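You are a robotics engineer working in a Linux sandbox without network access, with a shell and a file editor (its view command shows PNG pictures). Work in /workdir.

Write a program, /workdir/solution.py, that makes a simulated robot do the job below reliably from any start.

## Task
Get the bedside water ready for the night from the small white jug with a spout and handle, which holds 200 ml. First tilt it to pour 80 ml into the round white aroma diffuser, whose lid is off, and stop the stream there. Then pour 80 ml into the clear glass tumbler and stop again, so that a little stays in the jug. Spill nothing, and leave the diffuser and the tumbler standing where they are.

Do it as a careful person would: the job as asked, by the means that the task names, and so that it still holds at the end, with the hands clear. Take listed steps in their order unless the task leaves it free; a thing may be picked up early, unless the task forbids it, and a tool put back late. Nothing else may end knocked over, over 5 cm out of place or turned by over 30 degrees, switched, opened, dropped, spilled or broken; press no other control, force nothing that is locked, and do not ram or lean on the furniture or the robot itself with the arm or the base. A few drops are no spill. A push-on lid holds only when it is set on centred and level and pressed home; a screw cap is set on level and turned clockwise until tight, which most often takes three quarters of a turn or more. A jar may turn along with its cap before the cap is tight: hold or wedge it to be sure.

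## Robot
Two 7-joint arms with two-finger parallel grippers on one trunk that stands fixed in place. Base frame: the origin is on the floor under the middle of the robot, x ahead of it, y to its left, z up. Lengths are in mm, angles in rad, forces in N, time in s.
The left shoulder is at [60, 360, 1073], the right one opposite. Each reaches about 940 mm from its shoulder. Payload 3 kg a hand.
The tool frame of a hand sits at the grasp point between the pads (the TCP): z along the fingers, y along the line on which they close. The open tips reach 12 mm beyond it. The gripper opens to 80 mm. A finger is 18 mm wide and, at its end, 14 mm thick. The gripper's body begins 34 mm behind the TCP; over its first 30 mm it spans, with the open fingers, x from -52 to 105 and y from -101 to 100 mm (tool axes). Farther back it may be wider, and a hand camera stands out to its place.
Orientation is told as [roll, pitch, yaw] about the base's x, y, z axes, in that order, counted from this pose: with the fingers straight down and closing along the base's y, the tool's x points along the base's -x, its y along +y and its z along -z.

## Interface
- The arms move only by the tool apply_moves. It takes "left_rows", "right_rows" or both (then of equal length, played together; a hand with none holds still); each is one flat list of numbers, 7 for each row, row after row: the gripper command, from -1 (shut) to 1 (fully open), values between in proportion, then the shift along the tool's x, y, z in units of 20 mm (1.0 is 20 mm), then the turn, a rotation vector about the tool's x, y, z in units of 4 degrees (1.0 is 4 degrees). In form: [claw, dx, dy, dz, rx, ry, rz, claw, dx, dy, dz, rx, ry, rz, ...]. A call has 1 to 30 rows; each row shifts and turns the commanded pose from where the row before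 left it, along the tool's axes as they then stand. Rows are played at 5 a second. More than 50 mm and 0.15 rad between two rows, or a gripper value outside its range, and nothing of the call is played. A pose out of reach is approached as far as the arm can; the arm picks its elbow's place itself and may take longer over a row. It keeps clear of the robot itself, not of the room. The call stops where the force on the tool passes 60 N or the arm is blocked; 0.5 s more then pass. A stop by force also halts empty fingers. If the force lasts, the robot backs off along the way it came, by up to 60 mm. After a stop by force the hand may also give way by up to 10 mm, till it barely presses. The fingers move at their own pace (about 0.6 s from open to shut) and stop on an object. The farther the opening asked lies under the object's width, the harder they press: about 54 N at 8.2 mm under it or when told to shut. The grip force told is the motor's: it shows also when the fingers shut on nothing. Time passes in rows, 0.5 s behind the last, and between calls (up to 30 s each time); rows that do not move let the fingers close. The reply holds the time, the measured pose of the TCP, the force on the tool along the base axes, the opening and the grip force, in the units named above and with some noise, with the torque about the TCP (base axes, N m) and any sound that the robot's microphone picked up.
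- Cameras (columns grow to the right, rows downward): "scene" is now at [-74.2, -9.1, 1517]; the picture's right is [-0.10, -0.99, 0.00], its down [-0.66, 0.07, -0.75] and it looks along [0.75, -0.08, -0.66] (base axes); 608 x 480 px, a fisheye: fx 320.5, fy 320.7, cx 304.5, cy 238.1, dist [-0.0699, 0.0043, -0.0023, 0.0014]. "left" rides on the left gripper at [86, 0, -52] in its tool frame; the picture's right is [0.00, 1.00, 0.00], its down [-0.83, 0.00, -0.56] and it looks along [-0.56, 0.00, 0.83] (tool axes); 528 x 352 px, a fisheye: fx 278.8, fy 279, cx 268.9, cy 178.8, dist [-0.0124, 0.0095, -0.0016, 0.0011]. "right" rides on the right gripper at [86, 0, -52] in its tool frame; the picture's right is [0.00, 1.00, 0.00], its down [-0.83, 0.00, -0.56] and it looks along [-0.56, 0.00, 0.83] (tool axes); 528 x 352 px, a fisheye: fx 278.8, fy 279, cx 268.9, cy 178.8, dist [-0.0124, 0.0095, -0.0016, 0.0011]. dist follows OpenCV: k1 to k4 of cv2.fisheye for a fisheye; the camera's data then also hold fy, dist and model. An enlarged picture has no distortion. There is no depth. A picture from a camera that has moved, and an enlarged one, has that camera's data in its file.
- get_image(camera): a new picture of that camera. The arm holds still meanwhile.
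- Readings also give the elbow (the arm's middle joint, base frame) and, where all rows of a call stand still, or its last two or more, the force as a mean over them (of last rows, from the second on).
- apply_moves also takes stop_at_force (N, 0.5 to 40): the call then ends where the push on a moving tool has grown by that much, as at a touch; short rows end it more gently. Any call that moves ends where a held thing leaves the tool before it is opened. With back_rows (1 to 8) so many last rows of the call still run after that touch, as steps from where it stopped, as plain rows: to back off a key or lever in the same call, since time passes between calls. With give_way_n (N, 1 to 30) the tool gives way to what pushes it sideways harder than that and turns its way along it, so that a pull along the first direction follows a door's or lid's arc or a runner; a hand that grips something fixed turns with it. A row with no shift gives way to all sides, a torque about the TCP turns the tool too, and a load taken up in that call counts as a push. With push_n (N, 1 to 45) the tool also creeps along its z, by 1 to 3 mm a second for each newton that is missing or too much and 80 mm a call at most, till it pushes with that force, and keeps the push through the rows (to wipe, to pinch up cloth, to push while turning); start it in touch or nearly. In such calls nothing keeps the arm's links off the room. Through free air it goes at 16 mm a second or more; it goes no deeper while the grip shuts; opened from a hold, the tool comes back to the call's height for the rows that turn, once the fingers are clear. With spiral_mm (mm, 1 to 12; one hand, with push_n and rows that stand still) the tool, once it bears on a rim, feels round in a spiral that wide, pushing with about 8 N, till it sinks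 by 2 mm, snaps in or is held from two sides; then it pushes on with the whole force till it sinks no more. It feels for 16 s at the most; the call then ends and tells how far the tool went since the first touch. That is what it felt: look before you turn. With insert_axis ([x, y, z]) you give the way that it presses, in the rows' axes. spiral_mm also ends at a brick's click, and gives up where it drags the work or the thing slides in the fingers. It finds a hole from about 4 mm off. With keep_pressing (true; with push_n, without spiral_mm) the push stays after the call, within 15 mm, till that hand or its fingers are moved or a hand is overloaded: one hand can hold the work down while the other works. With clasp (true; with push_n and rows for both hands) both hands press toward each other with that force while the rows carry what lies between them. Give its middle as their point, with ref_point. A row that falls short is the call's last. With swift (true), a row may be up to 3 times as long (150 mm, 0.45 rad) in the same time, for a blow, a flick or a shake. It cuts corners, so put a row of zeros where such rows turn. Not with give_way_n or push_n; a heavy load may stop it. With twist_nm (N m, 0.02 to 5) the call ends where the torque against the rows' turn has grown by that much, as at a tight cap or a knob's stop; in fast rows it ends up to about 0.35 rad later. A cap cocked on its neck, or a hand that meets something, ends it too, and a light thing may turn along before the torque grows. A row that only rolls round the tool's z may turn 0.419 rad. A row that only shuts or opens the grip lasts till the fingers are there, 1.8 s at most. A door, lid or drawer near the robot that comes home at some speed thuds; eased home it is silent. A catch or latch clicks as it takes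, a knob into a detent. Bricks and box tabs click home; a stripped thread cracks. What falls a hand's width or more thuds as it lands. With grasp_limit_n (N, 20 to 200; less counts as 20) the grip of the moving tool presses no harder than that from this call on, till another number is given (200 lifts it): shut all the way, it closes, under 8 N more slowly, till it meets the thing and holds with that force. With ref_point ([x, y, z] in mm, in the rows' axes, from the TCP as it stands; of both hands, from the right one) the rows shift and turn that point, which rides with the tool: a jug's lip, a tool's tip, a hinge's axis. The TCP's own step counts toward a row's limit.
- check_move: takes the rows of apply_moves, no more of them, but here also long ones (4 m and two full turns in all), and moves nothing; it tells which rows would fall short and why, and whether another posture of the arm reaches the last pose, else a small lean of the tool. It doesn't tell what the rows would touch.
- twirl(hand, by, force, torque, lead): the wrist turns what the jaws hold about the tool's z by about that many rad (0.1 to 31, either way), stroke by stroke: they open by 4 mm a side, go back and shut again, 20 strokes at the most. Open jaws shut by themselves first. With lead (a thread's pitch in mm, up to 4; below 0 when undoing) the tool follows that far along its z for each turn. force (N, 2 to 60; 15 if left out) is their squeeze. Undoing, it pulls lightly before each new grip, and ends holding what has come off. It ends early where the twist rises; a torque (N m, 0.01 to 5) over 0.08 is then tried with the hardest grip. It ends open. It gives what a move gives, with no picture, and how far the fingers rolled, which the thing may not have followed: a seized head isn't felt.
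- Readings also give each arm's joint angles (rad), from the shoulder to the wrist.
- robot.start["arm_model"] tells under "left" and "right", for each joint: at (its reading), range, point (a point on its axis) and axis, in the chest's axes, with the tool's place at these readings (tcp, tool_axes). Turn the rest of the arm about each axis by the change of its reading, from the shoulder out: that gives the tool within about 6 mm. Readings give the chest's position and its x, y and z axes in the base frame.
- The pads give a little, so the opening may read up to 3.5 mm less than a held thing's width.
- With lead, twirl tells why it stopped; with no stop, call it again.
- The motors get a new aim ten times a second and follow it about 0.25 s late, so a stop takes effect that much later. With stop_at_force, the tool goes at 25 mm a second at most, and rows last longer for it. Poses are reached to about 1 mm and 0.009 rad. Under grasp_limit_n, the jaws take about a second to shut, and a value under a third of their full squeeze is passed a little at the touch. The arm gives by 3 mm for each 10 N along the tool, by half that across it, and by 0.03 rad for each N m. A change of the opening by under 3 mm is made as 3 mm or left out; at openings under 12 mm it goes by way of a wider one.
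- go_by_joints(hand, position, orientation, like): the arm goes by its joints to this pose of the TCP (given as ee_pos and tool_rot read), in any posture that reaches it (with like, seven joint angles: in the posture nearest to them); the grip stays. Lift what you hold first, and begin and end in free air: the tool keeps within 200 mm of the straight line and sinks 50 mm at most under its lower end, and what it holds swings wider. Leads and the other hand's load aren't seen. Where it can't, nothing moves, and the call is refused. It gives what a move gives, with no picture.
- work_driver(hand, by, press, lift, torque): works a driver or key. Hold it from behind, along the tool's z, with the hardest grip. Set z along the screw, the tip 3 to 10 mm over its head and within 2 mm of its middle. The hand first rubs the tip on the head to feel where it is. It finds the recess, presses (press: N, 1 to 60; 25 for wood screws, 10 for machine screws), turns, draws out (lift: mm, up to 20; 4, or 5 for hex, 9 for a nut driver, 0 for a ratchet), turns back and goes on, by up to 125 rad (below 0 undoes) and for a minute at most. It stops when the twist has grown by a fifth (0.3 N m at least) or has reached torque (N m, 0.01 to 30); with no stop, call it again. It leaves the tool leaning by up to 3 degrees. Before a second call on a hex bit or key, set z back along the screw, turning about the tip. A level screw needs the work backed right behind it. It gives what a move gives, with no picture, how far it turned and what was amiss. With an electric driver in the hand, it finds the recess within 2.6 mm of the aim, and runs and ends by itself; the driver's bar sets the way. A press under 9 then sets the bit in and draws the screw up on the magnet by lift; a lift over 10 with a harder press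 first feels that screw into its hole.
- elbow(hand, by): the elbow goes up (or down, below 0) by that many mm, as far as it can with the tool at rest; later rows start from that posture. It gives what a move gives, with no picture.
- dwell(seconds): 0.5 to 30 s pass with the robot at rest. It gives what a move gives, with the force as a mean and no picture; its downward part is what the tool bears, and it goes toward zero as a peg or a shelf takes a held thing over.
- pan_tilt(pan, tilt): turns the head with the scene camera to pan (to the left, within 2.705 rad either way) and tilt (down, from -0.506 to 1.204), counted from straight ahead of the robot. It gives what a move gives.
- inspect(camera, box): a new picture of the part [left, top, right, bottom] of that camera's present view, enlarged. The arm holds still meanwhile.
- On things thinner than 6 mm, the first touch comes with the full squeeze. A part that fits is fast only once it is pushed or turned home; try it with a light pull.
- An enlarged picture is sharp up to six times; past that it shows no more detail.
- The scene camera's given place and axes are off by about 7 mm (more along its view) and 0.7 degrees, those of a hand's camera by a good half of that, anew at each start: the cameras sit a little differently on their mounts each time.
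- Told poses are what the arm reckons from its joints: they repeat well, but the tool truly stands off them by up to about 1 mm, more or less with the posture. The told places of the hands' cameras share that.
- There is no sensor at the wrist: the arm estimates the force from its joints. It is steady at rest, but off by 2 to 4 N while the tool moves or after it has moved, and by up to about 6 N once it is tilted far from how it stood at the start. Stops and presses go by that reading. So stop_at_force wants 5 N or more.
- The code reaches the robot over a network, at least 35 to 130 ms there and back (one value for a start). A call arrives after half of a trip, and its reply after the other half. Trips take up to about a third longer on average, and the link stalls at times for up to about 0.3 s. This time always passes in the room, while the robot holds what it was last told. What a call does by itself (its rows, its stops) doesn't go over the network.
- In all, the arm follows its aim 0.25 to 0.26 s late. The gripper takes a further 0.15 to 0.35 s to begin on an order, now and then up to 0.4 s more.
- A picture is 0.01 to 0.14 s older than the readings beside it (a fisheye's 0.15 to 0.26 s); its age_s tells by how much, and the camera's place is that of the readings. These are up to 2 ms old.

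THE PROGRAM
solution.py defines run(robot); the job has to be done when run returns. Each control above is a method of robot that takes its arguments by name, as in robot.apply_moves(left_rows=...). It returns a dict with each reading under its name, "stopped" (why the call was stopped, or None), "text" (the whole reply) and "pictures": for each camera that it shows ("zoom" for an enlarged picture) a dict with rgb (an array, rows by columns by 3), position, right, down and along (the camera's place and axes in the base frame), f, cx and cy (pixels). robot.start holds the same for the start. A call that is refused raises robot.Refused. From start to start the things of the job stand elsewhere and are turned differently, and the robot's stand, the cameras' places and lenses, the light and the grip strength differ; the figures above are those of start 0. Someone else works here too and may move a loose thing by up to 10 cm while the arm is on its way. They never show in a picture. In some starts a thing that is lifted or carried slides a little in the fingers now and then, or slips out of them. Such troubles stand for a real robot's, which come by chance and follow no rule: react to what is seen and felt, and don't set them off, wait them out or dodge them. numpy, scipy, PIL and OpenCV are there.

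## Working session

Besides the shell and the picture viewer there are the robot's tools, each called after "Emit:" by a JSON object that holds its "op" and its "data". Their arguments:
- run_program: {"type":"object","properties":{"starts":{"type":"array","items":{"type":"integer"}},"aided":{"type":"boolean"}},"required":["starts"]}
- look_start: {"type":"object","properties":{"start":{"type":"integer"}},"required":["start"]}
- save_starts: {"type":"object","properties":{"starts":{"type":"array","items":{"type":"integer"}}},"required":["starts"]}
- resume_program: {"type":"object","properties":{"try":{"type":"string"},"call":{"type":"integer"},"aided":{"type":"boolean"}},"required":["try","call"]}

Start 0 reads:
clock: 0.0
left_ee_pos: [525.7, 5.1, 916.2]
left_tool_rot: [0.0, 0.0, 0.0]
left_force: [0.0, 0.0, 0.0]
left_ft_torque: [0.0, 0.0, 0.0]
left_finger_gap: 80.0
left_grip_force: 0.1
left_joint angles: [0.606, 0.312, 0.045, 2.08, -0.021, 0.749, 0.665]
left_elbow: [202.0, 257.0, 1347.9]
right_ee_pos: [538.8, -398.8, 858.5]
right_tool_rot: [0.0, 0.0, -0.002]
right_force: [0.0, 0.0, 0.0]
right_ft_torque: [0.0, 0.0, 0.0]
right_finger_gap: 80.0
right_grip_force: 0.0
right_joint angles: [-0.04, 0.192, -0.038, 2.468, 0.016, 0.482, -0.089]
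right_elbow: [201.0, -369.0, 1366.9]
chest position: [0.1, 0.1, 1073.1]
chest axes: [[1.0, -0.0004, 0.0], [0.0004, 1.0, 0.0], [0.0, 0.0, 1.0]]
head pan, tilt: [-0.101, 0.721]
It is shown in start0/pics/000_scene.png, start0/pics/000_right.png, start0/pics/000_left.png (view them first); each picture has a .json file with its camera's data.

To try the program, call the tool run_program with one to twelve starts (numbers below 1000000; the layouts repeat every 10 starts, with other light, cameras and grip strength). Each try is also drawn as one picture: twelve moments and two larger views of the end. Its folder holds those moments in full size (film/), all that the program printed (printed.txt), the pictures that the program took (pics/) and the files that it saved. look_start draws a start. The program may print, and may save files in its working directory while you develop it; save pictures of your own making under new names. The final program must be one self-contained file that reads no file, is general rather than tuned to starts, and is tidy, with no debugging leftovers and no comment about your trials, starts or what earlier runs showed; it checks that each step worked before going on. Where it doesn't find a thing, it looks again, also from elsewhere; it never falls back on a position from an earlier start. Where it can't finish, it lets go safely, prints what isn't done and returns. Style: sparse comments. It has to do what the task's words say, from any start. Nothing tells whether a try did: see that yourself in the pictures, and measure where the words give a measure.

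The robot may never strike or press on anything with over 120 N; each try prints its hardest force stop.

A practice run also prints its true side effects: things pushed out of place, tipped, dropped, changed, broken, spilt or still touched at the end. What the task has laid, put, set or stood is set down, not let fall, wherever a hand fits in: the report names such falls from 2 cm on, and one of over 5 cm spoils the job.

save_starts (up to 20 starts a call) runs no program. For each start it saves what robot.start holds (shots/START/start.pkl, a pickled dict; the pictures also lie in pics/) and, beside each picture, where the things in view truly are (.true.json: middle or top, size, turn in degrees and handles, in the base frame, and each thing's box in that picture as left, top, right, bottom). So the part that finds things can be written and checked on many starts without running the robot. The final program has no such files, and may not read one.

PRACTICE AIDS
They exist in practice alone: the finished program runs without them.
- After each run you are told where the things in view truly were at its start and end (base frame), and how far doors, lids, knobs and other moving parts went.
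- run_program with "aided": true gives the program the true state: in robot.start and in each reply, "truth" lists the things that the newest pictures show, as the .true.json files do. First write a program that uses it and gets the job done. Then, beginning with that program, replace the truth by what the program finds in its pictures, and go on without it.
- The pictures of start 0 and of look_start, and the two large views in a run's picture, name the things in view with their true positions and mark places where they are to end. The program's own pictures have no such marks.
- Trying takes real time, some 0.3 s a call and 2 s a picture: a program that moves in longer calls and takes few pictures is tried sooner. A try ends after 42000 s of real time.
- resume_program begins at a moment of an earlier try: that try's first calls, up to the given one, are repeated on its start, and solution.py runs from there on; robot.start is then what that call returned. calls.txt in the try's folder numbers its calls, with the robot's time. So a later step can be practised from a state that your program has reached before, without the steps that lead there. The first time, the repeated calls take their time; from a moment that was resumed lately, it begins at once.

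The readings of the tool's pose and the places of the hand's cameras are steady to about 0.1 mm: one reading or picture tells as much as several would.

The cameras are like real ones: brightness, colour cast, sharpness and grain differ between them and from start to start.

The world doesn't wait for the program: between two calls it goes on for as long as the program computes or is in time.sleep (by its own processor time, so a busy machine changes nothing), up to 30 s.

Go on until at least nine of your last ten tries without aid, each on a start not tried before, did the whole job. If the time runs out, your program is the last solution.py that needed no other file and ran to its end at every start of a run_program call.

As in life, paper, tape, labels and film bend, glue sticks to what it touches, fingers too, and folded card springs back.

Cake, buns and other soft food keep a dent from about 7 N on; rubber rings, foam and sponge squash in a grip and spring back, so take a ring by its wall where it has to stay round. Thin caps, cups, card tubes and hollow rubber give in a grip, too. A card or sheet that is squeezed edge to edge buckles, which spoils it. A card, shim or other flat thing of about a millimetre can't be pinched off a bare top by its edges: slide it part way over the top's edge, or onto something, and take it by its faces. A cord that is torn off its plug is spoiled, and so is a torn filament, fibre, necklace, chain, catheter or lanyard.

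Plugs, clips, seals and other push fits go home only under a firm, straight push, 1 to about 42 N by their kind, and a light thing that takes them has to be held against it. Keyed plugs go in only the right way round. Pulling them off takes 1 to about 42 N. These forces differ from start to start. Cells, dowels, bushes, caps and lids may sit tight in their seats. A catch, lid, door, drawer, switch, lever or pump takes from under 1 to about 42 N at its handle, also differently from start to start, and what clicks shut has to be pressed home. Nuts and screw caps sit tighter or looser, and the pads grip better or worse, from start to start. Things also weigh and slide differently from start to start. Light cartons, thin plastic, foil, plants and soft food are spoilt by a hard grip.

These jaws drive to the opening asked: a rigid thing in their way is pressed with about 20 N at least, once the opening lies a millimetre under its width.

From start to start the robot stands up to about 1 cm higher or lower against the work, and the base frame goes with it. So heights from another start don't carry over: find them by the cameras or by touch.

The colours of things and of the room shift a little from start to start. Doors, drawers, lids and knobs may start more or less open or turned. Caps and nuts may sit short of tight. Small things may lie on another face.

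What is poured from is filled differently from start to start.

```bash
cd /workdir; ls -laR . | head -50; for f in start0/pics/*.json; do echo $f; cat $f; echo; done; nproc; python3 -V; pip list 2>/dev/null
```

```text
.:
total 16
drwxr-xr-x  4 agent agent 4096 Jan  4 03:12 .
drwxr-xr-x 22 root  root  4096 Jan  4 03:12 ..
drwxr-xr-x  2 agent agent 4096 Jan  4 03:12 pics
drwxr-xr-x  3 agent agent 4096 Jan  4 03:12 start0

./pics:
total 8
drwxr-xr-x 2 agent agent 4096 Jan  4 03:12 .
drwxr-xr-x 4 agent agent 4096 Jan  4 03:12 ..

./start0:
total 12
drwxr-xr-x 3 agent agent 4096 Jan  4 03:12 .
drwxr-xr-x 4 agent agent 4096 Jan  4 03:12 ..
drwxr-xr-x 2 agent agent 4096 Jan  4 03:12 pics

./start0/pics:
total 984
drwxr-xr-x 2 agent agent   4096 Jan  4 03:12 .
drwxr-xr-x 3 agent agent   4096 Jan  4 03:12 ..
-rw-r--r-- 1 agent agent    264 Jan  1  1970 000_left.json
-rw-r--r-- 1 agent agent 266317 Jan  1  1970 000_left.png
-rw-r--r-- 1 agent agent    271 Jan  1  1970 000_right.json
-rw-r--r-- 1 agent agent 247515 Jan  1  1970 000_right.png
-rw-r--r-- 1 agent agent    270 Jan  1  1970 000_scene.json
-rw-r--r-- 1 agent agent 464377 Jan  1  1970 000_scene.png
start0/pics/000_left.json
{"position": [439.1, 5.0, 967.8], "right": [0.0011, 1.0, -0.0], "down": [0.827, -0.0009, 0.5621], "along": [0.5621, -0.0006, -0.8271], "f": 278.8, "cx": 268.9, "cy": 178.8, "fy": 279.0, "dist": [-0.0124, 0.0095, -0.0016, 0.0011], "model": "fisheye", "age_s": 0.17}
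start0/pics/000_right.json
{"position": [451.6, -397.5, 910.5], "right": [0.0028, 1.0, 0.0002], "down": [0.8268, -0.0025, 0.5625], "along": [0.5625, -0.0014, -0.8268], "f": 278.8, "cx": 268.9, "cy": 178.8, "fy": 279.0, "dist": [-0.0124, 0.0095, -0.0016, 0.0011], "model": "fisheye", "age_s": 0.197}
start0/pics/000_scene.json
{"position": [-74.2, -9.1, 1517.0], "right": [-0.1011, -0.9949, 0.0], "down": [-0.6566, 0.0668, -0.7513], "along": [0.7474, -0.076, -0.66], "f": 320.5, "cx": 304.5, "cy": 238.1, "fy": 320.7, "dist": [-0.0699, 0.0043, -0.0023, 0.0014], "model": "fisheye", "age_s": 0.194}
2
Python 3.13.15
```

View /workdir/start0/pics/000_scene.png

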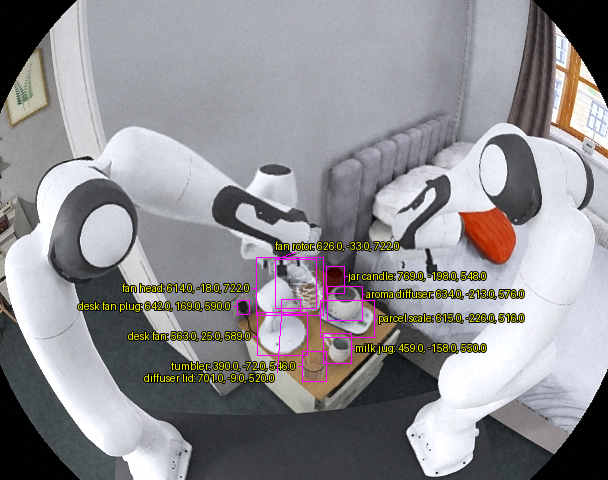

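View /workdir/start0/pics/000_right.png

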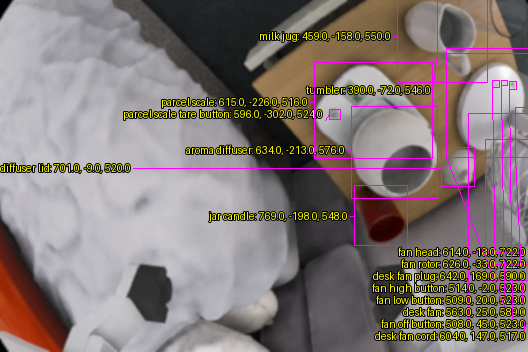

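View /workdir/start0/pics/000_left.png

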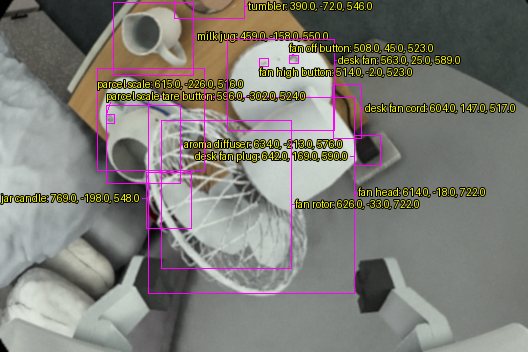

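Emit:
{"op": "save_starts", "data": {"starts": [0,1,2,3,4,5,6,7,8,9,10,11,12,13,14,15,16,17,18,19]}}

```text
shots/0: start.pkl, pics/000_scene.true.json, pics/000_right.true.json, pics/000_left.true.json
shots/1: start.pkl, pics/000_scene.true.json, pics/000_right.true.json, pics/000_left.true.json
shots/2: start.pkl, pics/000_scene.true.json, pics/000_right.true.json, pics/000_left.true.json
shots/3: start.pkl, pics/000_scene.true.json, pics/000_right.true.json, pics/000_left.true.json
shots/4: start.pkl, pics/000_scene.true.json, pics/000_right.true.json, pics/000_left.true.json
shots/5: start.pkl, pics/000_scene.true.json, pics/000_right.true.json, pics/000_left.true.json
shots/6: start.pkl, pics/000_scene.true.json, pics/000_right.true.json, pics/000_left.true.json
shots/7: start.pkl, pics/000_scene.true.json, pics/000_right.true.json, pics/000_left.true.json
shots/8: start.pkl, pics/000_scene.true.json, pics/000_right.true.json, pics/000_left.true.json
shots/9: start.pkl, pics/000_scene.true.json, pics/000_right.true.json, pics/000_left.true.json
shots/10: start.pkl, pics/000_scene.true.json, pics/000_right.true.json, pics/000_left.true.json
shots/11: start.pkl, pics/000_scene.true.json, pics/000_right.true.json, pics/000_left.true.json
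shots/12: start.pkl, pics/000_scene.true.json, pics/000_right.true.json, pics/000_left.true.json
shots/13: start.pkl, pics/000_scene.true.json, pics/000_right.true.json, pics/000_left.true.json
shots/14: start.pkl, pics/000_scene.true.json, pics/000_right.true.json, pics/000_left.true.json
shots/15: start.pkl, pics/000_scene.true.json, pics/000_right.true.json, pics/000_left.true.json
shots/16: start.pkl, pics/000_scene.true.json, pics/000_right.true.json, pics/000_left.true.json
shots/17: start.pkl, pics/000_scene.true.json, pics/000_right.true.json, pics/000_left.true.json
shots/18: start.pkl, pics/000_scene.true.json, pics/000_right.true.json, pics/000_left.true.json
shots/19: start.pkl, pics/000_scene.true.json, pics/000_right.true.json, pics/000_left.true.json
```

Emit:
{"op": "look_start", "data": {"start": 1}}

```text
clock: 0.0
left_ee_pos: [526.5, 189.6, 879.0]
left_tool_rot: [0.0, 0.0, 0.0]
left_force: [0.0, 0.0, 0.0]
left_ft_torque: [0.0, 0.0, 0.0]
left_finger_gap: 80.1
left_grip_force: 0.1
left_joint angles: [0.295, 0.178, 0.052, 2.412, -0.017, 0.553, 0.363]
left_elbow: [190.0, 316.0, 1370.0]
right_ee_pos: [646.1, -232.2, 943.1]
right_tool_rot: [0.0, -0.002, 0.0]
right_force: [0.0, 0.0, 0.0]
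right_ft_torque: [0.0, 0.0, 0.0]
right_finger_gap: 80.1
right_grip_force: 0.0
right_joint angles: [0.136, 0.305, 0.082, 2.011, -0.035, 0.824, 0.237]
right_elbow: [231.2, -329.9, 1350.0]
chest position: [-0.2, 0.0, 1073.2]
chest axes: [[1.0, -0.0001, 0.0], [0.0001, 1.0, 0.0], [0.0, 0.0, 1.0]]
head pan, tilt: [0.663, 0.983]
pictures: runs/002_start1/pics/000_scene.png, runs/002_start1/pics/000_right.png, runs/002_start1/pics/000_left.png
```

```bash
cd /workdir; ls shots/0 shots/0/pics; cat shots/0/pics/000_scene.true.json; echo; python3 -c "
import pickle
d=pickle.load(open('shots/0/start.pkl','rb'))
for k,v in d.items():
    if k=='pictures':
        for c,p in v.items(): print(c,{a:(b.shape if a=='rgb' else b) for a,b in p.items()})
    else: print(k,repr(v))
"; python3 -c "import cv2,scipy,numpy,PIL;print(cv2.__version__,scipy.__version__,numpy.__version__,PIL.__version__)"; python3 -c "import matplotlib"; python3 -c "import torch"; python3 -c "import sklearn"; which gcc g++ cc; free -g
```

```text
shots/0:
pics
start.pkl

shots/0/pics:
000_left.json
000_left.png
000_left.true.json
000_right.json
000_right.png
000_right.true.json
000_scene.json
000_scene.png
000_scene.true.json
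{"time_s": 0.0, "things": [{"name": "milk jug", "centre": [459.0, -158.0, 550.0], "size": [115.0, 75.0, 100.0], "yaw": 40.0, "tilt": 0, "foot_top_z": [500.0, 600.0], "handles": [[500.0, -124.0, 564.0]], "box": [323, 333, 351, 363]}, {"name": "aroma diffuser", "centre": [634.0, -213.0, 576.0], "size": [128.0, 125.0, 90.0], "yaw": -140.0, "tilt": 0, "foot_top_z": [531.0, 621.0], "box": [327, 286, 362, 320]}, {"name": "tumbler", "centre": [390.0, -72.0, 546.0], "size": [80.0, 78.0, 92.0], "yaw": 136.0, "tilt": 0, "foot_top_z": [500.0, 592.0], "box": [302, 351, 326, 381]}, {"name": "fan head", "centre": [614.0, -18.0, 722.0], "handles": [[626.0, -33.0, 838.0]], "moves": "turns", "axis": [-0.77, -0.64, 0.0], "pivot": [565.0, 41.0, 690.0], "now": -0.0, "shut_open": [0.0, 25.0], "box": [256, 257, 323, 315]}, {"name": "fan rotor", "centre": [626.0, -33.0, 722.0], "moves": "turns", "axis": [0.64, -0.77, 0.0], "pivot": [626.0, -33.0, 722.0], "now": -0.0, "shut_open": [0.0, 360.0], "box": [275, 259, 316, 308]}, {"name": "parcel scale tare button", "centre": [596.0, -302.0, 524.0], "handles": [[596.0, -302.0, 527.0]], "moves": "slides", "axis": [0.0, 0.0, -1.0], "now": -0.0, "shut_open": [0.0, 3.0]}, {"name": "desk fan plug", "centre": [642.0, 169.0, 590.0], "size": [36.0, 40.0, 43.0], "yaw": -50.0, "tilt": 90, "foot_top_z": [570.0, 610.0], "box": [237, 300, 249, 314]}, {"name": "fan high button", "centre": [514.0, -2.0, 523.0], "handles": [[514.0, -2.0, 526.0]], "moves": "slides", "axis": [0.0, 0.0, -1.0], "now": -0.0, "shut_open": [0.0, 3.0]}, {"name": "fan low button", "centre": [509.0, 20.0, 523.0], "handles": [[509.0, 20.0, 526.0]], "moves": "slides", "axis": [0.0, 0.0, -1.0], "now": -0.0, "shut_open": [0.0, 3.0]}, {"name": "parcel scale", "centre": [615.0, -226.0, 516.0], "size":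 [200.0, 130.0, 31.0], "yaw": -126.0, "tilt": 0, "foot_top_z": [500.0, 531.0], "box": [320, 300, 374, 337]}, {"name": "desk fan", "centre": [563.0, 25.0, 589.0], "size": [180.0, 180.0, 177.0], "yaw": 40.0, "tilt": 0, "foot_top_z": [500.0, 677.0], "box": [257, 312, 307, 355]}, {"name": "fan off button", "centre": [508.0, 45.0, 523.0], "handles": [[508.0, 45.0, 526.0]], "moves": "slides", "axis": [0.0, 0.0, -1.0], "now": -0.0, "shut_open": [0.0, 3.0]}, {"name": "desk fan cord", "centre": [604.0, 147.0, 517.0], "corners": [[634.0, 160.0, 526.0], [633.0, 163.0, 547.0], [551.0, 117.0, 512.0], [551.0, 117.0, 512.0]], "top_z": 560.0}, {"name": "jar candle", "centre": [769.0, -198.0, 548.0], "size": [70.0, 69.0, 95.0], "yaw": -140.0, "tilt": 0, "foot_top_z": [500.0, 595.0], "box": [326, 266, 344, 293]}, {"name": "diffuser lid", "centre": [701.0, -9.0, 520.0], "size": [86.0, 86.0, 40.0], "yaw": -140.0, "tilt": 0, "foot_top_z": [500.0, 540.0], "box": [281, 299, 300, 314]}]}
stopped None
text 'clock: 0.0\nleft_ee_pos: [525.7, 5.1, 916.2]\nleft_tool_rot: [0.0, 0.0, 0.0]\nleft_force: [0.0, 0.0, 0.0]\nleft_ft_torque: [0.0, 0.0, 0.0]\nleft_finger_gap: 80.0\nleft_grip_force: 0.1\nleft_joint angles: [0.606, 0.312, 0.045, 2.08, -0.021, 0.749, 0.665]\nleft_elbow: [202.0, 257.0, 1347.9]\nright_ee_pos: [538.8, -398.8, 858.5]\nright_tool_rot: [0.0, 0.0, -0.002]\nright_force: [0.0, 0.0, 0.0]\nright_ft_torque: [0.0, 0.0, 0.0]\nright_finger_gap: 80.0\nright_grip_force: 0.0\nright_joint angles: [-0.04, 0.192, -0.038, 2.468, 0.016, 0.482, -0.089]\nright_elbow: [201.0, -369.0, 1366.9]\nchest position: [0.1, 0.1, 1073.1]\nchest axes: [[1.0, -0.0004, 0.0], [0.0004, 1.0, 0.0], [0.0, 0.0, 1.0]]\nhead pan, tilt: [-0.101, 0.721]'
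clock 0.0
left_ee_pos [525.7, 5.1, 916.2]
left_tool_rot [0.0, 0.0, 0.0]
left_force [0.0, 0.0, 0.0]
left_ft_torque [0.0, 0.0, 0.0]
left_finger_gap 80.0
left_grip_force 0.1
left_joint angles [0.606, 0.312, 0.045, 2.08, -0.021, 0.749, 0.665]
left_elbow [202.0, 257.0, 1347.9]
right_ee_pos [538.8, -398.8, 858.5]
right_tool_rot [0.0, 0.0, -0.002]
right_force [0.0, 0.0, 0.0]
right_ft_torque [0.0, 0.0, 0.0]
right_finger_gap 80.0
right_grip_force 0.0
right_joint angles [-0.04, 0.192, -0.038, 2.468, 0.016, 0.482, -0.089]
right_elbow [201.0, -369.0, 1366.9]
chest position [0.1, 0.1, 1073.1]
chest axes [[1.0, -0.0004, 0.0], [0.0004, 1.0, 0.0], [0.0, 0.0, 1.0]]
head pan, tilt [-0.101, 0.721]
scene {'position': array([ -74.2,   -9.1, 1517. ]), 'right': array([-0.1011, -0.9949,  0.    ]), 'down': array([-0.6566,  0.0668, -0.7513]), 'along': array([ 0.7474, -0.076 , -0.66  ]), 'f': 320.5, 'cx': 304.5, 'cy': 238.1, 'fy': 320.7, 'dist': array([-0.0699,  0.0043, -0.0023,  0.0014]), 'model': 'fisheye', 'age_s': 0.194, 'rgb': (480, 608, 3)}
right {'position': array([ 451.6, -397.5,  910.5]), 'right': array([2.8e-03, 1.0e+00, 2.0e-04]), 'down': array([ 0.8268, -0.0025,  0.5625]), 'along': array([ 0.5625, -0.0014, -0.8268]), 'f': 278.8, 'cx': 268.9, 'cy': 178.8, 'fy': 279.0, 'dist': array([-0.0124,  0.0095, -0.0016,  0.0011]), 'model': 'fisheye', 'age_s': 0.197, 'rgb': (352, 528, 3)}
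left {'position': array([439.1,   5. , 967.8]), 'right': array([ 0.0011,  1.    , -0.    ]), 'down': array([ 0.827 , -0.0009,  0.5621]), 'along': array([ 5.621e-01, -6.000e-04, -8.271e-01]), 'f': 278.8, 'cx': 268.9, 'cy': 178.8, 'fy': 279.0, 'dist': array([-0.0124,  0.0095, -0.0016,  0.0011]), 'model': 'fisheye', 'age_s': 0.17, 'rgb': (352, 528, 3)}
arm_model {'left': {'at': [0.60598, 0.31224, 0.04608, 2.08113, -0.02077, 0.7484, 0.66497], 'range': [[-2.86234, 2.86234], [-1.72788, 1.72788], [-2.86234, 2.86234], [0.10472, 3.03687], [-2.86234, 2.86234], [-0.57596, 3.12414], [-3.64774, 2.07694]], 'point': [[60.0, 360.0, 0.0], [60.0, 360.0, 0.0], [139.8, 304.7, 300.7], [202.1, 256.9, 275.4], [456.4, 59.7, 50.2], [456.4, 59.7, 50.2], [525.6, 5.4, -56.8]], 'axis': [[0.0, 0.0, -1.0], [0.5696, 0.8219, 0.0], [-0.2525, 0.175, -0.9516], [0.605, 0.7961, -0.0141], [-0.5356, 0.42, 0.7326], [0.6171, 0.7869, 0.0], [-0.0001, 0.0001, 1.0]], 'slides': [False, False, False, False, False, False, False], 'tcp': [525.7, 5.4, -156.8], 'tool_axes': [[-1.0, 0.0001, -0.0001], [0.0001, 1.0, -0.0001], [0.0001, -0.0001, -1.0]]}, 'right': {'at': [-0.04067, 0.19251, -0.03787, 2.4679, 0.01571, 0.48101, -0.08988], 'range': [[-2.86234, 2.86234], [-1.72788, 1.72788], [-2.86234, 2.86234], [0.10472, 3.03687], [-2.86234, 2.86234], [-0.57596, 3.12414], [-3.64774, 2.07694]], 'point': [[60.0, -360.0, 0.0], [60.0, -360.0, 0.0], [120.4, -362.5, 310.2], [201.1, -368.9, 294.4], [451.1, -390.6, -7.8], [451.1, -390.6, -7.8], [538.8, -398.6, -114.7]], 'axis': [[0.0, 0.0, 1.0], [0.0407, 0.9992, 0.0], [0.1911, -0.0078, 0.9815], [0.0778, 0.9969, -0.0072], [0.4611, -0.0424, -0.8863], [0.0917, 0.9958, 0.0001], [0.0003, 0.0, -1.0]], 'slides': [False, False, False, False, False, False, False], 'tcp': [538.8, -398.6, -214.7], 'tool_axes':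 [[-1.0, 0.002, -0.0003], [0.002, 1.0, 0.0], [0.0003, 0.0, -1.0]]}}
4.12.0 1.16.1 2.3.5 12.3.0
               total        used        free      shared  buff/cache   available
Mem:               3           0           3           0           0           3
Swap:              0           0           0Traceback (most recent call last):
  File "<string>", line 1, in <module>
    import matplotlib
ModuleNotFoundError: No module named 'matplotlib'
Traceback (most recent call last):
  File "<string>", line 1, in <module>
    import torch
ModuleNotFoundError: No module named 'torch'
Traceback (most recent call last):
  File "<string>", line 1, in <module>
    import sklearn
ModuleNotFoundError: No module named 'sklearn'
which: no gcc in (/usr/local/sbin:/usr/local/bin:/usr/sbin:/usr/bin:/sbin:/bin)
which: no g++ in (/usr/local/sbin:/usr/local/bin:/usr/sbin:/usr/bin:/sbin:/bin)
which: no cc in (/usr/local/sbin:/usr/local/bin:/usr/sbin:/usr/bin:/sbin:/bin)
```

View /workdir/runs/002_start1/pics/000_scene.png

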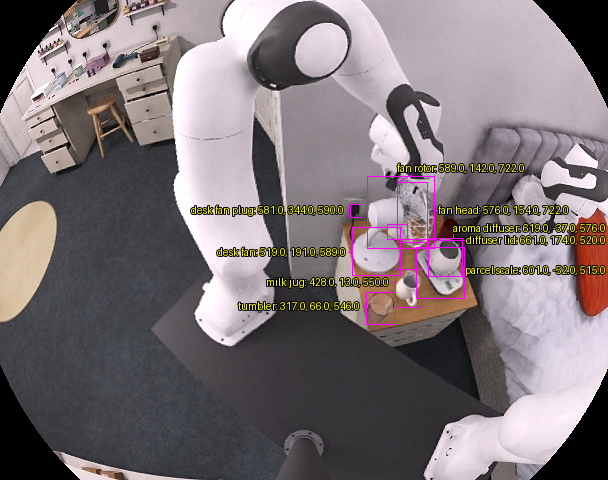

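```bash
cd /workdir; cat > tab.py <<'E'
import json,glob,pickle,numpy as np,sys
for s in range(20):
    T={}
    for f in glob.glob(f'shots/{s}/pics/*.true.json'):
        for t in json.load(open(f))['things']: T[t['name']]=t
    d=pickle.load(open(f'shots/{s}/start.pkl','rb'))
    print('---',s,d['left_ee_pos'],d['right_ee_pos'],d['head pan, tilt'],d['chest position'])
    for n,t in T.items():
        if 'size' in t and 'plug' not in n: print('   ',n,t['centre'],t['size'],t['yaw'],t['foot_top_z'],t.get('handles',''))
        elif n=='fan head': print('   ',n,t['centre'],t['now'])
E
python3 tab.py
```

```text
--- 0 [525.7, 5.1, 916.2] [538.8, -398.8, 858.5] [-0.101, 0.721] [0.1, 0.1, 1073.1]
    milk jug [459.0, -158.0, 550.0] [115.0, 75.0, 100.0] 40.0 [500.0, 600.0] [[500.0, -124.0, 564.0]]
    aroma diffuser [634.0, -213.0, 576.0] [128.0, 125.0, 90.0] -140.0 [531.0, 621.0] 
    tumbler [390.0, -72.0, 546.0] [80.0, 78.0, 92.0] 136.0 [500.0, 592.0] 
    fan head [614.0, -18.0, 722.0] -0.0
    parcel scale [615.0, -226.0, 516.0] [200.0, 130.0, 31.0] -126.0 [500.0, 531.0] 
    desk fan [563.0, 25.0, 589.0] [180.0, 180.0, 177.0] 40.0 [500.0, 677.0] 
    jar candle [769.0, -198.0, 548.0] [70.0, 69.0, 95.0] -140.0 [500.0, 595.0] 
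    diffuser lid [701.0, -9.0, 520.0] [86.0, 86.0, 40.0] -140.0 [500.0, 540.0] 
--- 1 [526.5, 189.6, 879.0] [646.1, -232.2, 943.1] [0.663, 0.983] [-0.2, 0.0, 1073.2]
    milk jug [428.0, 13.0, 550.0] [115.0, 75.0, 100.0] -136.0 [500.0, 600.0] [[390.0, -24.0, 564.0]]
    aroma diffuser [619.0, -37.0, 576.0] [128.0, 125.0, 90.0] -134.0 [531.0, 621.0] 
    tumbler [317.0, 66.0, 546.0] [80.0, 78.0, 92.0] -58.0 [500.0, 592.0] 
    fan head [576.0, 154.0, 722.0] -0.0
    desk fan [519.0, 191.0, 589.0] [180.0, 180.0, 177.0] 46.0 [500.0, 677.0] 
    diffuser lid [661.0, 174.0, 520.0] [86.0, 86.0, 40.0] -134.0 [500.0, 540.0] 
    parcel scale [601.0, -52.0, 515.0] [200.0, 130.0, 31.0] -120.0 [500.0, 531.0] 
--- 2 [496.6, 258.8, 894.1] [500.3, -252.2, 872.7] [-0.67, 1.201] [-0.1, -0.1, 1073.0]
    milk jug [437.0, -14.0, 554.0] [115.0, 75.0, 100.0] 41.0 [504.0, 604.0] [[477.0, 21.0, 567.0]]
    aroma diffuser [614.0, -64.0, 580.0] [128.0, 125.0, 90.0] -139.0 [535.0, 625.0] 
    tumbler [346.0, 59.0, 550.0] [80.0, 78.0, 92.0] -73.0 [504.0, 596.0] 
    fan head [589.0, 130.0, 726.0] -0.0
    desk fan [536.0, 172.0, 592.0] [180.0, 180.0, 177.0] 41.0 [504.0, 681.0] 
    parcel scale [595.0, -78.0, 519.0] [200.0, 130.0, 31.0] -125.0 [504.0, 535.0] 
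    diffuser lid [676.0, 141.0, 524.0] [86.0, 86.0, 40.0] -139.0 [504.0, 544.0] 
--- 3 [579.0, 194.8, 858.1] [562.3, -219.9, 918.8] [0.173, 1.002] [-0.2, -0.0, 1073.1]
    milk jug [477.0, -36.0, 549.0] [115.0, 75.0, 100.0] 41.0 [499.0, 599.0] [[517.0, -1.0, 563.0]]
    aroma diffuser [654.0, -86.0, 575.0] [128.0, 125.0, 90.0] -139.0 [530.0, 620.0] 
    tumbler [402.0, 70.0, 545.0] [80.0, 78.0, 92.0] -81.0 [499.0, 591.0] 
    fan head [629.0, 108.0, 721.0] -0.0
    desk fan [576.0, 150.0, 588.0] [180.0, 180.0, 177.0] 41.0 [499.0, 677.0] 
    diffuser lid [715.0, 119.0, 519.0] [86.0, 86.0, 40.0] -139.0 [499.0, 539.0] 
    parcel scale [634.0, -100.0, 515.0] [200.0, 130.0, 31.0] -125.0 [499.0, 530.0] 
--- 4 [614.7, 179.7, 954.5] [627.5, -268.2, 931.8] [-0.564, 1.201] [-0.0, 0.1, 1073.0]
    milk jug [452.0, -38.0, 551.0] [115.0, 75.0, 100.0] -125.0 [501.0, 601.0] [[421.0, -82.0, 565.0]]
    aroma diffuser [638.0, -62.0, 577.0] [128.0, 125.0, 90.0] -134.0 [532.0, 622.0] 
    tumbler [347.0, 34.0, 547.0] [80.0, 78.0, 92.0] 46.0 [501.0, 593.0] 
    fan head [597.0, 129.0, 723.0] -0.0
    desk fan [541.0, 167.0, 590.0] [180.0, 180.0, 177.0] 46.0 [501.0, 678.0] 
    diffuser lid [682.0, 148.0, 521.0] [86.0, 86.0, 40.0] -134.0 [501.0, 541.0] 
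--- 5 [565.1, 172.7, 931.0] [550.5, -410.7, 878.6] [0.482, 1.201] [-0.0, -0.1, 1073.0]
    milk jug [453.0, -109.0, 542.0] [115.0, 75.0, 100.0] -121.0 [492.0, 592.0] [[426.0, -155.0, 556.0]]
    aroma diffuser [642.0, -157.0, 568.0] [128.0, 125.0, 90.0] -140.0 [523.0, 613.0] 
    tumbler [421.0, 2.0, 538.0] [80.0, 78.0, 92.0] -140.0 [492.0, 584.0] 
    fan head [622.0, 37.0, 714.0] -0.0
    desk fan [570.0, 81.0, 581.0] [180.0, 180.0, 177.0] 40.0 [492.0, 669.0] 
--- 6 [615.6, 197.1, 856.4] [496.4, -217.4, 943.4] [0.55, 1.105] [0.0, 0.1, 1072.9]
    milk jug [482.0, -26.0, 553.0] [115.0, 75.0, 100.0] 44.0 [503.0, 603.0] [[520.0, 11.0, 567.0]]
    aroma diffuser [662.0, -66.0, 579.0] [128.0, 125.0, 90.0] -136.0 [534.0, 624.0] 
    tumbler [419.0, 58.0, 549.0] [80.0, 78.0, 92.0] 137.0 [503.0, 595.0] 
    fan head [626.0, 126.0, 725.0] -0.0
    desk fan [571.0, 165.0, 592.0] [180.0, 180.0, 177.0] 44.0 [503.0, 680.0] 
    diffuser lid [712.0, 142.0, 523.0] [86.0, 86.0, 40.0] -136.0 [503.0, 543.0] 
    jar candle [794.0, -40.0, 551.0] [70.0, 69.0, 95.0] -136.0 [503.0, 598.0] 
    parcel scale [643.0, -81.0, 518.0] [200.0, 130.0, 31.0] -122.0 [503.0, 534.0] 
--- 7 [552.5, 90.4, 928.5] [524.2, -427.7, 938.2] [-0.579, 1.026] [-0.1, -0.1, 1072.8]
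    milk jug [483.0, -121.0, 542.0] [115.0, 75.0, 100.0] 45.0 [492.0, 592.0] [[521.0, -83.0, 556.0]]
    aroma diffuser [663.0, -160.0, 568.0] [128.0, 125.0, 90.0] -135.0 [523.0, 613.0] 
    tumbler [438.0, -8.0, 538.0] [80.0, 78.0, 92.0] 129.0 [492.0, 584.0] 
    fan head [625.0, 32.0, 714.0] -0.0
    desk fan [569.0, 71.0, 581.0] [180.0, 180.0, 177.0] 45.0 [492.0, 669.0] 
--- 8 [523.2, 249.5, 929.8] [543.4, -172.4, 873.2] [-0.099, 0.677] [0.1, -0.2, 1073.2]
    milk jug [470.0, 28.0, 542.0] [115.0, 75.0, 100.0] 52.0 [492.0, 592.0] [[503.0, 70.0, 555.0]]
    aroma diffuser [653.0, 11.0, 568.0] [128.0, 125.0, 90.0] -128.0 [523.0, 613.0] 
    tumbler [384.0, 110.0, 538.0] [80.0, 78.0, 92.0] -5.0 [492.0, 584.0] 
    fan head [592.0, 198.0, 714.0] -0.0
    desk fan [533.0, 229.0, 580.0] [180.0, 180.0, 177.0] 52.0 [492.0, 669.0] 
    parcel scale [637.0, -5.0, 507.0] [200.0, 130.0, 31.0] -114.0 [492.0, 523.0] 
--- 9 [521.4, 204.3, 892.3] [579.7, -312.6, 922.7] [0.494, 0.684] [0.1, 0.1, 1072.9]
    milk jug [459.0, -29.0, 551.0] [115.0, 75.0, 100.0] 50.0 [501.0, 601.0] [[493.0, 11.0, 564.0]]
    aroma diffuser [641.0, -53.0, 577.0] [128.0, 125.0, 90.0] -130.0 [532.0, 622.0] 
    tumbler [356.0, 23.0, 547.0] [80.0, 78.0, 92.0] -70.0 [501.0, 593.0] 
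    fan head [587.0, 135.0, 723.0] -0.0
    desk fan [529.0, 169.0, 589.0] [180.0, 180.0, 177.0] 50.0 [501.0, 678.0] 
    diffuser lid [671.0, 160.0, 521.0] [86.0, 86.0, 40.0] -130.0 [501.0, 541.0] 
--- 10 [575.5, 37.6, 923.7] [440.3, -345.6, 918.8] [-0.522, 1.169] [0.0, 0.0, 1073.0]
    milk jug [459.0, -158.0, 550.0] [115.0, 75.0, 100.0] 40.0 [500.0, 600.0] [[500.0, -124.0, 564.0]]
    aroma diffuser [634.0, -213.0, 576.0] [128.0, 125.0, 90.0] -140.0 [531.0, 621.0] 
    tumbler [390.0, -72.0, 546.0] [80.0, 78.0, 92.0] 136.0 [500.0, 592.0] 
    fan head [614.0, -18.0, 722.0] -0.0
    desk fan [563.0, 25.0, 589.0] [180.0, 180.0, 177.0] 40.0 [500.0, 677.0] 
    diffuser lid [701.0, -9.0, 520.0] [86.0, 86.0, 40.0] -140.0 [500.0, 540.0] 
--- 11 [468.5, 274.9, 905.5] [586.7, -209.5, 860.5] [0.019, 1.047] [0.1, 0.0, 1073.0]
    milk jug [428.0, 13.0, 550.0] [115.0, 75.0, 100.0] -136.0 [500.0, 600.0] [[390.0, -24.0, 564.0]]
    aroma diffuser [619.0, -37.0, 576.0] [128.0, 125.0, 90.0] -134.0 [531.0, 621.0] 
    tumbler [317.0, 66.0, 546.0] [80.0, 78.0, 92.0] -58.0 [500.0, 592.0] 
    fan head [576.0, 154.0, 722.0] -0.0
    parcel scale [601.0, -52.0, 515.0] [200.0, 130.0, 31.0] -120.0 [500.0, 531.0] 
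    desk fan [519.0, 191.0, 589.0] [180.0, 180.0, 177.0] 46.0 [500.0, 677.0] 
    jar candle [750.0, -5.0, 548.0] [70.0, 69.0, 95.0] -134.0 [500.0, 595.0] 
--- 12 [502.4, 225.3, 928.6] [601.9, -209.2, 937.7] [0.033, 0.902] [0.1, 0.1, 1073.2]
    milk jug [437.0, -14.0, 554.0] [115.0, 75.0, 100.0] 41.0 [504.0, 604.0] [[477.0, 21.0, 567.0]]
    aroma diffuser [614.0, -65.0, 580.0] [128.0, 125.0, 90.0] -139.0 [535.0, 625.0] 
    tumbler [346.0, 59.0, 550.0] [80.0, 78.0, 92.0] -73.0 [504.0, 596.0] 
    fan head [589.0, 130.0, 726.0] -0.0
    desk fan [536.0, 172.0, 592.0] [180.0, 180.0, 177.0] 41.0 [504.0, 681.0] 
    parcel scale [595.0, -78.0, 519.0] [200.0, 130.0, 31.0] -125.0 [504.0, 535.0] 
--- 13 [501.1, 216.8, 890.2] [509.2, -218.3, 899.1] [-0.719, 1.201] [-0.1, -0.2, 1073.0]
    milk jug [477.0, -36.0, 549.0] [115.0, 75.0, 100.0] 41.0 [499.0, 599.0] [[517.0, -1.0, 563.0]]
    aroma diffuser [654.0, -86.0, 575.0] [128.0, 125.0, 90.0] -139.0 [530.0, 620.0] 
    tumbler [402.0, 70.0, 545.0] [80.0, 78.0, 92.0] -81.0 [499.0, 591.0] 
    fan head [629.0, 108.0, 721.0] -0.0
    desk fan [576.0, 150.0, 588.0] [180.0, 180.0, 177.0] 41.0 [499.0, 677.0] 
    parcel scale [634.0, -100.0, 515.0] [200.0, 130.0, 31.0] -125.0 [499.0, 530.0] 
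    diffuser lid [715.0, 119.0, 519.0] [86.0, 86.0, 40.0] -139.0 [499.0, 539.0] 
--- 14 [496.0, 148.0, 916.5] [600.5, -226.7, 869.3] [0.29, 1.122] [0.0, -0.1, 1072.9]
    milk jug [452.0, -38.0, 551.0] [115.0, 75.0, 100.0] -125.0 [501.0, 601.0] [[421.0, -81.0, 565.0]]
    aroma diffuser [638.0, -62.0, 577.0] [128.0, 125.0, 90.0] -134.0 [532.0, 622.0] 
    tumbler [347.0, 35.0, 547.0] [80.0, 78.0, 92.0] 46.0 [501.0, 593.0] 
    fan head [597.0, 130.0, 723.0] -0.0
    parcel scale [620.0, -77.0, 517.0] [200.0, 130.0, 31.0] -120.0 [501.0, 532.0] 
    desk fan [540.0, 167.0, 590.0] [180.0, 180.0, 177.0] 46.0 [501.0, 678.0] 
    jar candle [770.0, -31.0, 549.0] [70.0, 69.0, 95.0] -134.0 [501.0, 596.0] 
    diffuser lid [682.0, 148.0, 521.0] [86.0, 86.0, 40.0] -134.0 [501.0, 541.0] 
--- 15 [613.0, 117.3, 885.7] [591.7, -323.9, 909.9] [0.297, 1.033] [-0.2, 0.0, 1073.0]
    milk jug [453.0, -109.0, 542.0] [115.0, 75.0, 100.0] -121.0 [492.0, 592.0] [[426.0, -155.0, 556.0]]
    aroma diffuser [642.0, -158.0, 568.0] [128.0, 125.0, 90.0] -140.0 [523.0, 613.0] 
    tumbler [421.0, 2.0, 538.0] [80.0, 78.0, 92.0] -140.0 [492.0, 584.0] 
    fan head [622.0, 37.0, 714.0] -0.0
    desk fan [570.0, 81.0, 581.0] [180.0, 180.0, 177.0] 40.0 [492.0, 669.0] 
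    diffuser lid [709.0, 47.0, 512.0] [86.0, 86.0, 40.0] -140.0 [492.0, 532.0] 
    parcel scale [623.0, -171.0, 508.0] [200.0, 130.0, 31.0] -126.0 [492.0, 523.0] 
--- 16 [546.5, 227.0, 876.2] [537.6, -221.3, 862.8] [0.424, 1.016] [-0.0, -0.0, 1072.9]
    milk jug [482.0, -26.0, 553.0] [115.0, 75.0, 100.0] 44.0 [503.0, 603.0] [[520.0, 11.0, 567.0]]
    aroma diffuser [662.0, -66.0, 579.0] [128.0, 125.0, 90.0] -136.0 [534.0, 624.0] 
    tumbler [419.0, 58.0, 549.0] [80.0, 78.0, 92.0] 137.0 [503.0, 595.0] 
    fan head [626.0, 126.0, 725.0] -0.0
    desk fan [571.0, 165.0, 592.0] [180.0, 180.0, 177.0] 44.0 [503.0, 680.0] 
    parcel scale [643.0, -81.0, 518.0] [200.0, 130.0, 31.0] -122.0 [503.0, 534.0] 
    diffuser lid [712.0, 142.0, 523.0] [86.0, 86.0, 40.0] -136.0 [503.0, 543.0] 
    jar candle [794.0, -40.0, 551.0] [70.0, 69.0, 95.0] -136.0 [503.0, 598.0] 
--- 17 [552.4, 175.7, 944.7] [578.3, -361.6, 890.5] [0.518, 1.201] [-0.1, 0.0, 1072.9]
    milk jug [483.0, -121.0, 542.0] [115.0, 75.0, 100.0] 45.0 [492.0, 592.0] [[521.0, -84.0, 556.0]]
    aroma diffuser [663.0, -160.0, 568.0] [128.0, 125.0, 90.0] -135.0 [523.0, 613.0] 
    tumbler [438.0, -8.0, 538.0] [80.0, 78.0, 92.0] 129.0 [492.0, 584.0] 
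    fan head [625.0, 32.0, 714.0] -0.0
    parcel scale [645.0, -175.0, 508.0] [200.0, 130.0, 31.0] -121.0 [492.0, 523.0] 
    desk fan [569.0, 71.0, 581.0] [180.0, 180.0, 177.0] 45.0 [492.0, 669.0] 
--- 18 [486.9, 276.1, 876.7] [632.8, -238.0, 892.8] [0.216, 1.201] [-0.1, -0.0, 1072.9]
    milk jug [470.0, 28.0, 542.0] [115.0, 75.0, 100.0] 52.0 [492.0, 592.0] [[503.0, 70.0, 555.0]]
    aroma diffuser [653.0, 11.0, 568.0] [128.0, 125.0, 90.0] -128.0 [523.0, 613.0] 
    tumbler [384.0, 110.0, 538.0] [80.0, 78.0, 92.0] -5.0 [492.0, 584.0] 
    fan head [592.0, 198.0, 714.0] -0.0
    desk fan [533.0, 229.0, 580.0] [180.0, 180.0, 177.0] 52.0 [492.0, 669.0] 
    diffuser lid [676.0, 225.0, 512.0] [86.0, 86.0, 40.0] -128.0 [492.0, 532.0] 
--- 19 [506.1, 239.5, 919.4] [525.4, -210.8, 924.2] [-0.188, 0.672] [0.1, 0.1, 1073.1]
    milk jug [459.0, -29.0, 551.0] [115.0, 75.0, 100.0] 50.0 [501.0, 601.0] [[493.0, 11.0, 564.0]]
    aroma diffuser [641.0, -53.0, 577.0] [128.0, 125.0, 90.0] -130.0 [532.0, 622.0] 
    tumbler [356.0, 23.0, 547.0] [80.0, 78.0, 92.0] -70.0 [501.0, 593.0] 
    fan head [587.0, 136.0, 723.0] -0.0
    desk fan [529.0, 169.0, 589.0] [180.0, 180.0, 177.0] 50.0 [501.0, 678.0] 
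    parcel scale [624.0, -69.0, 516.0] [200.0, 130.0, 31.0] -116.0 [501.0, 532.0] 
    diffuser lid [671.0, 160.0, 521.0] [86.0, 86.0, 40.0] -130.0 [501.0, 541.0] 
```

```bash
cd /workdir; python3 -c "
import cv2,numpy as np
for k in range(2):
  ims=[cv2.imread(f'shots/{s}/pics/000_scene.png') for s in range(k*6,k*6+6)]
  cv2.imwrite(f'pics/m{k}.png',np.vstack([np.hstack(ims[:3]),np.hstack(ims[3:])]))
"
```

```text
(no output)
```

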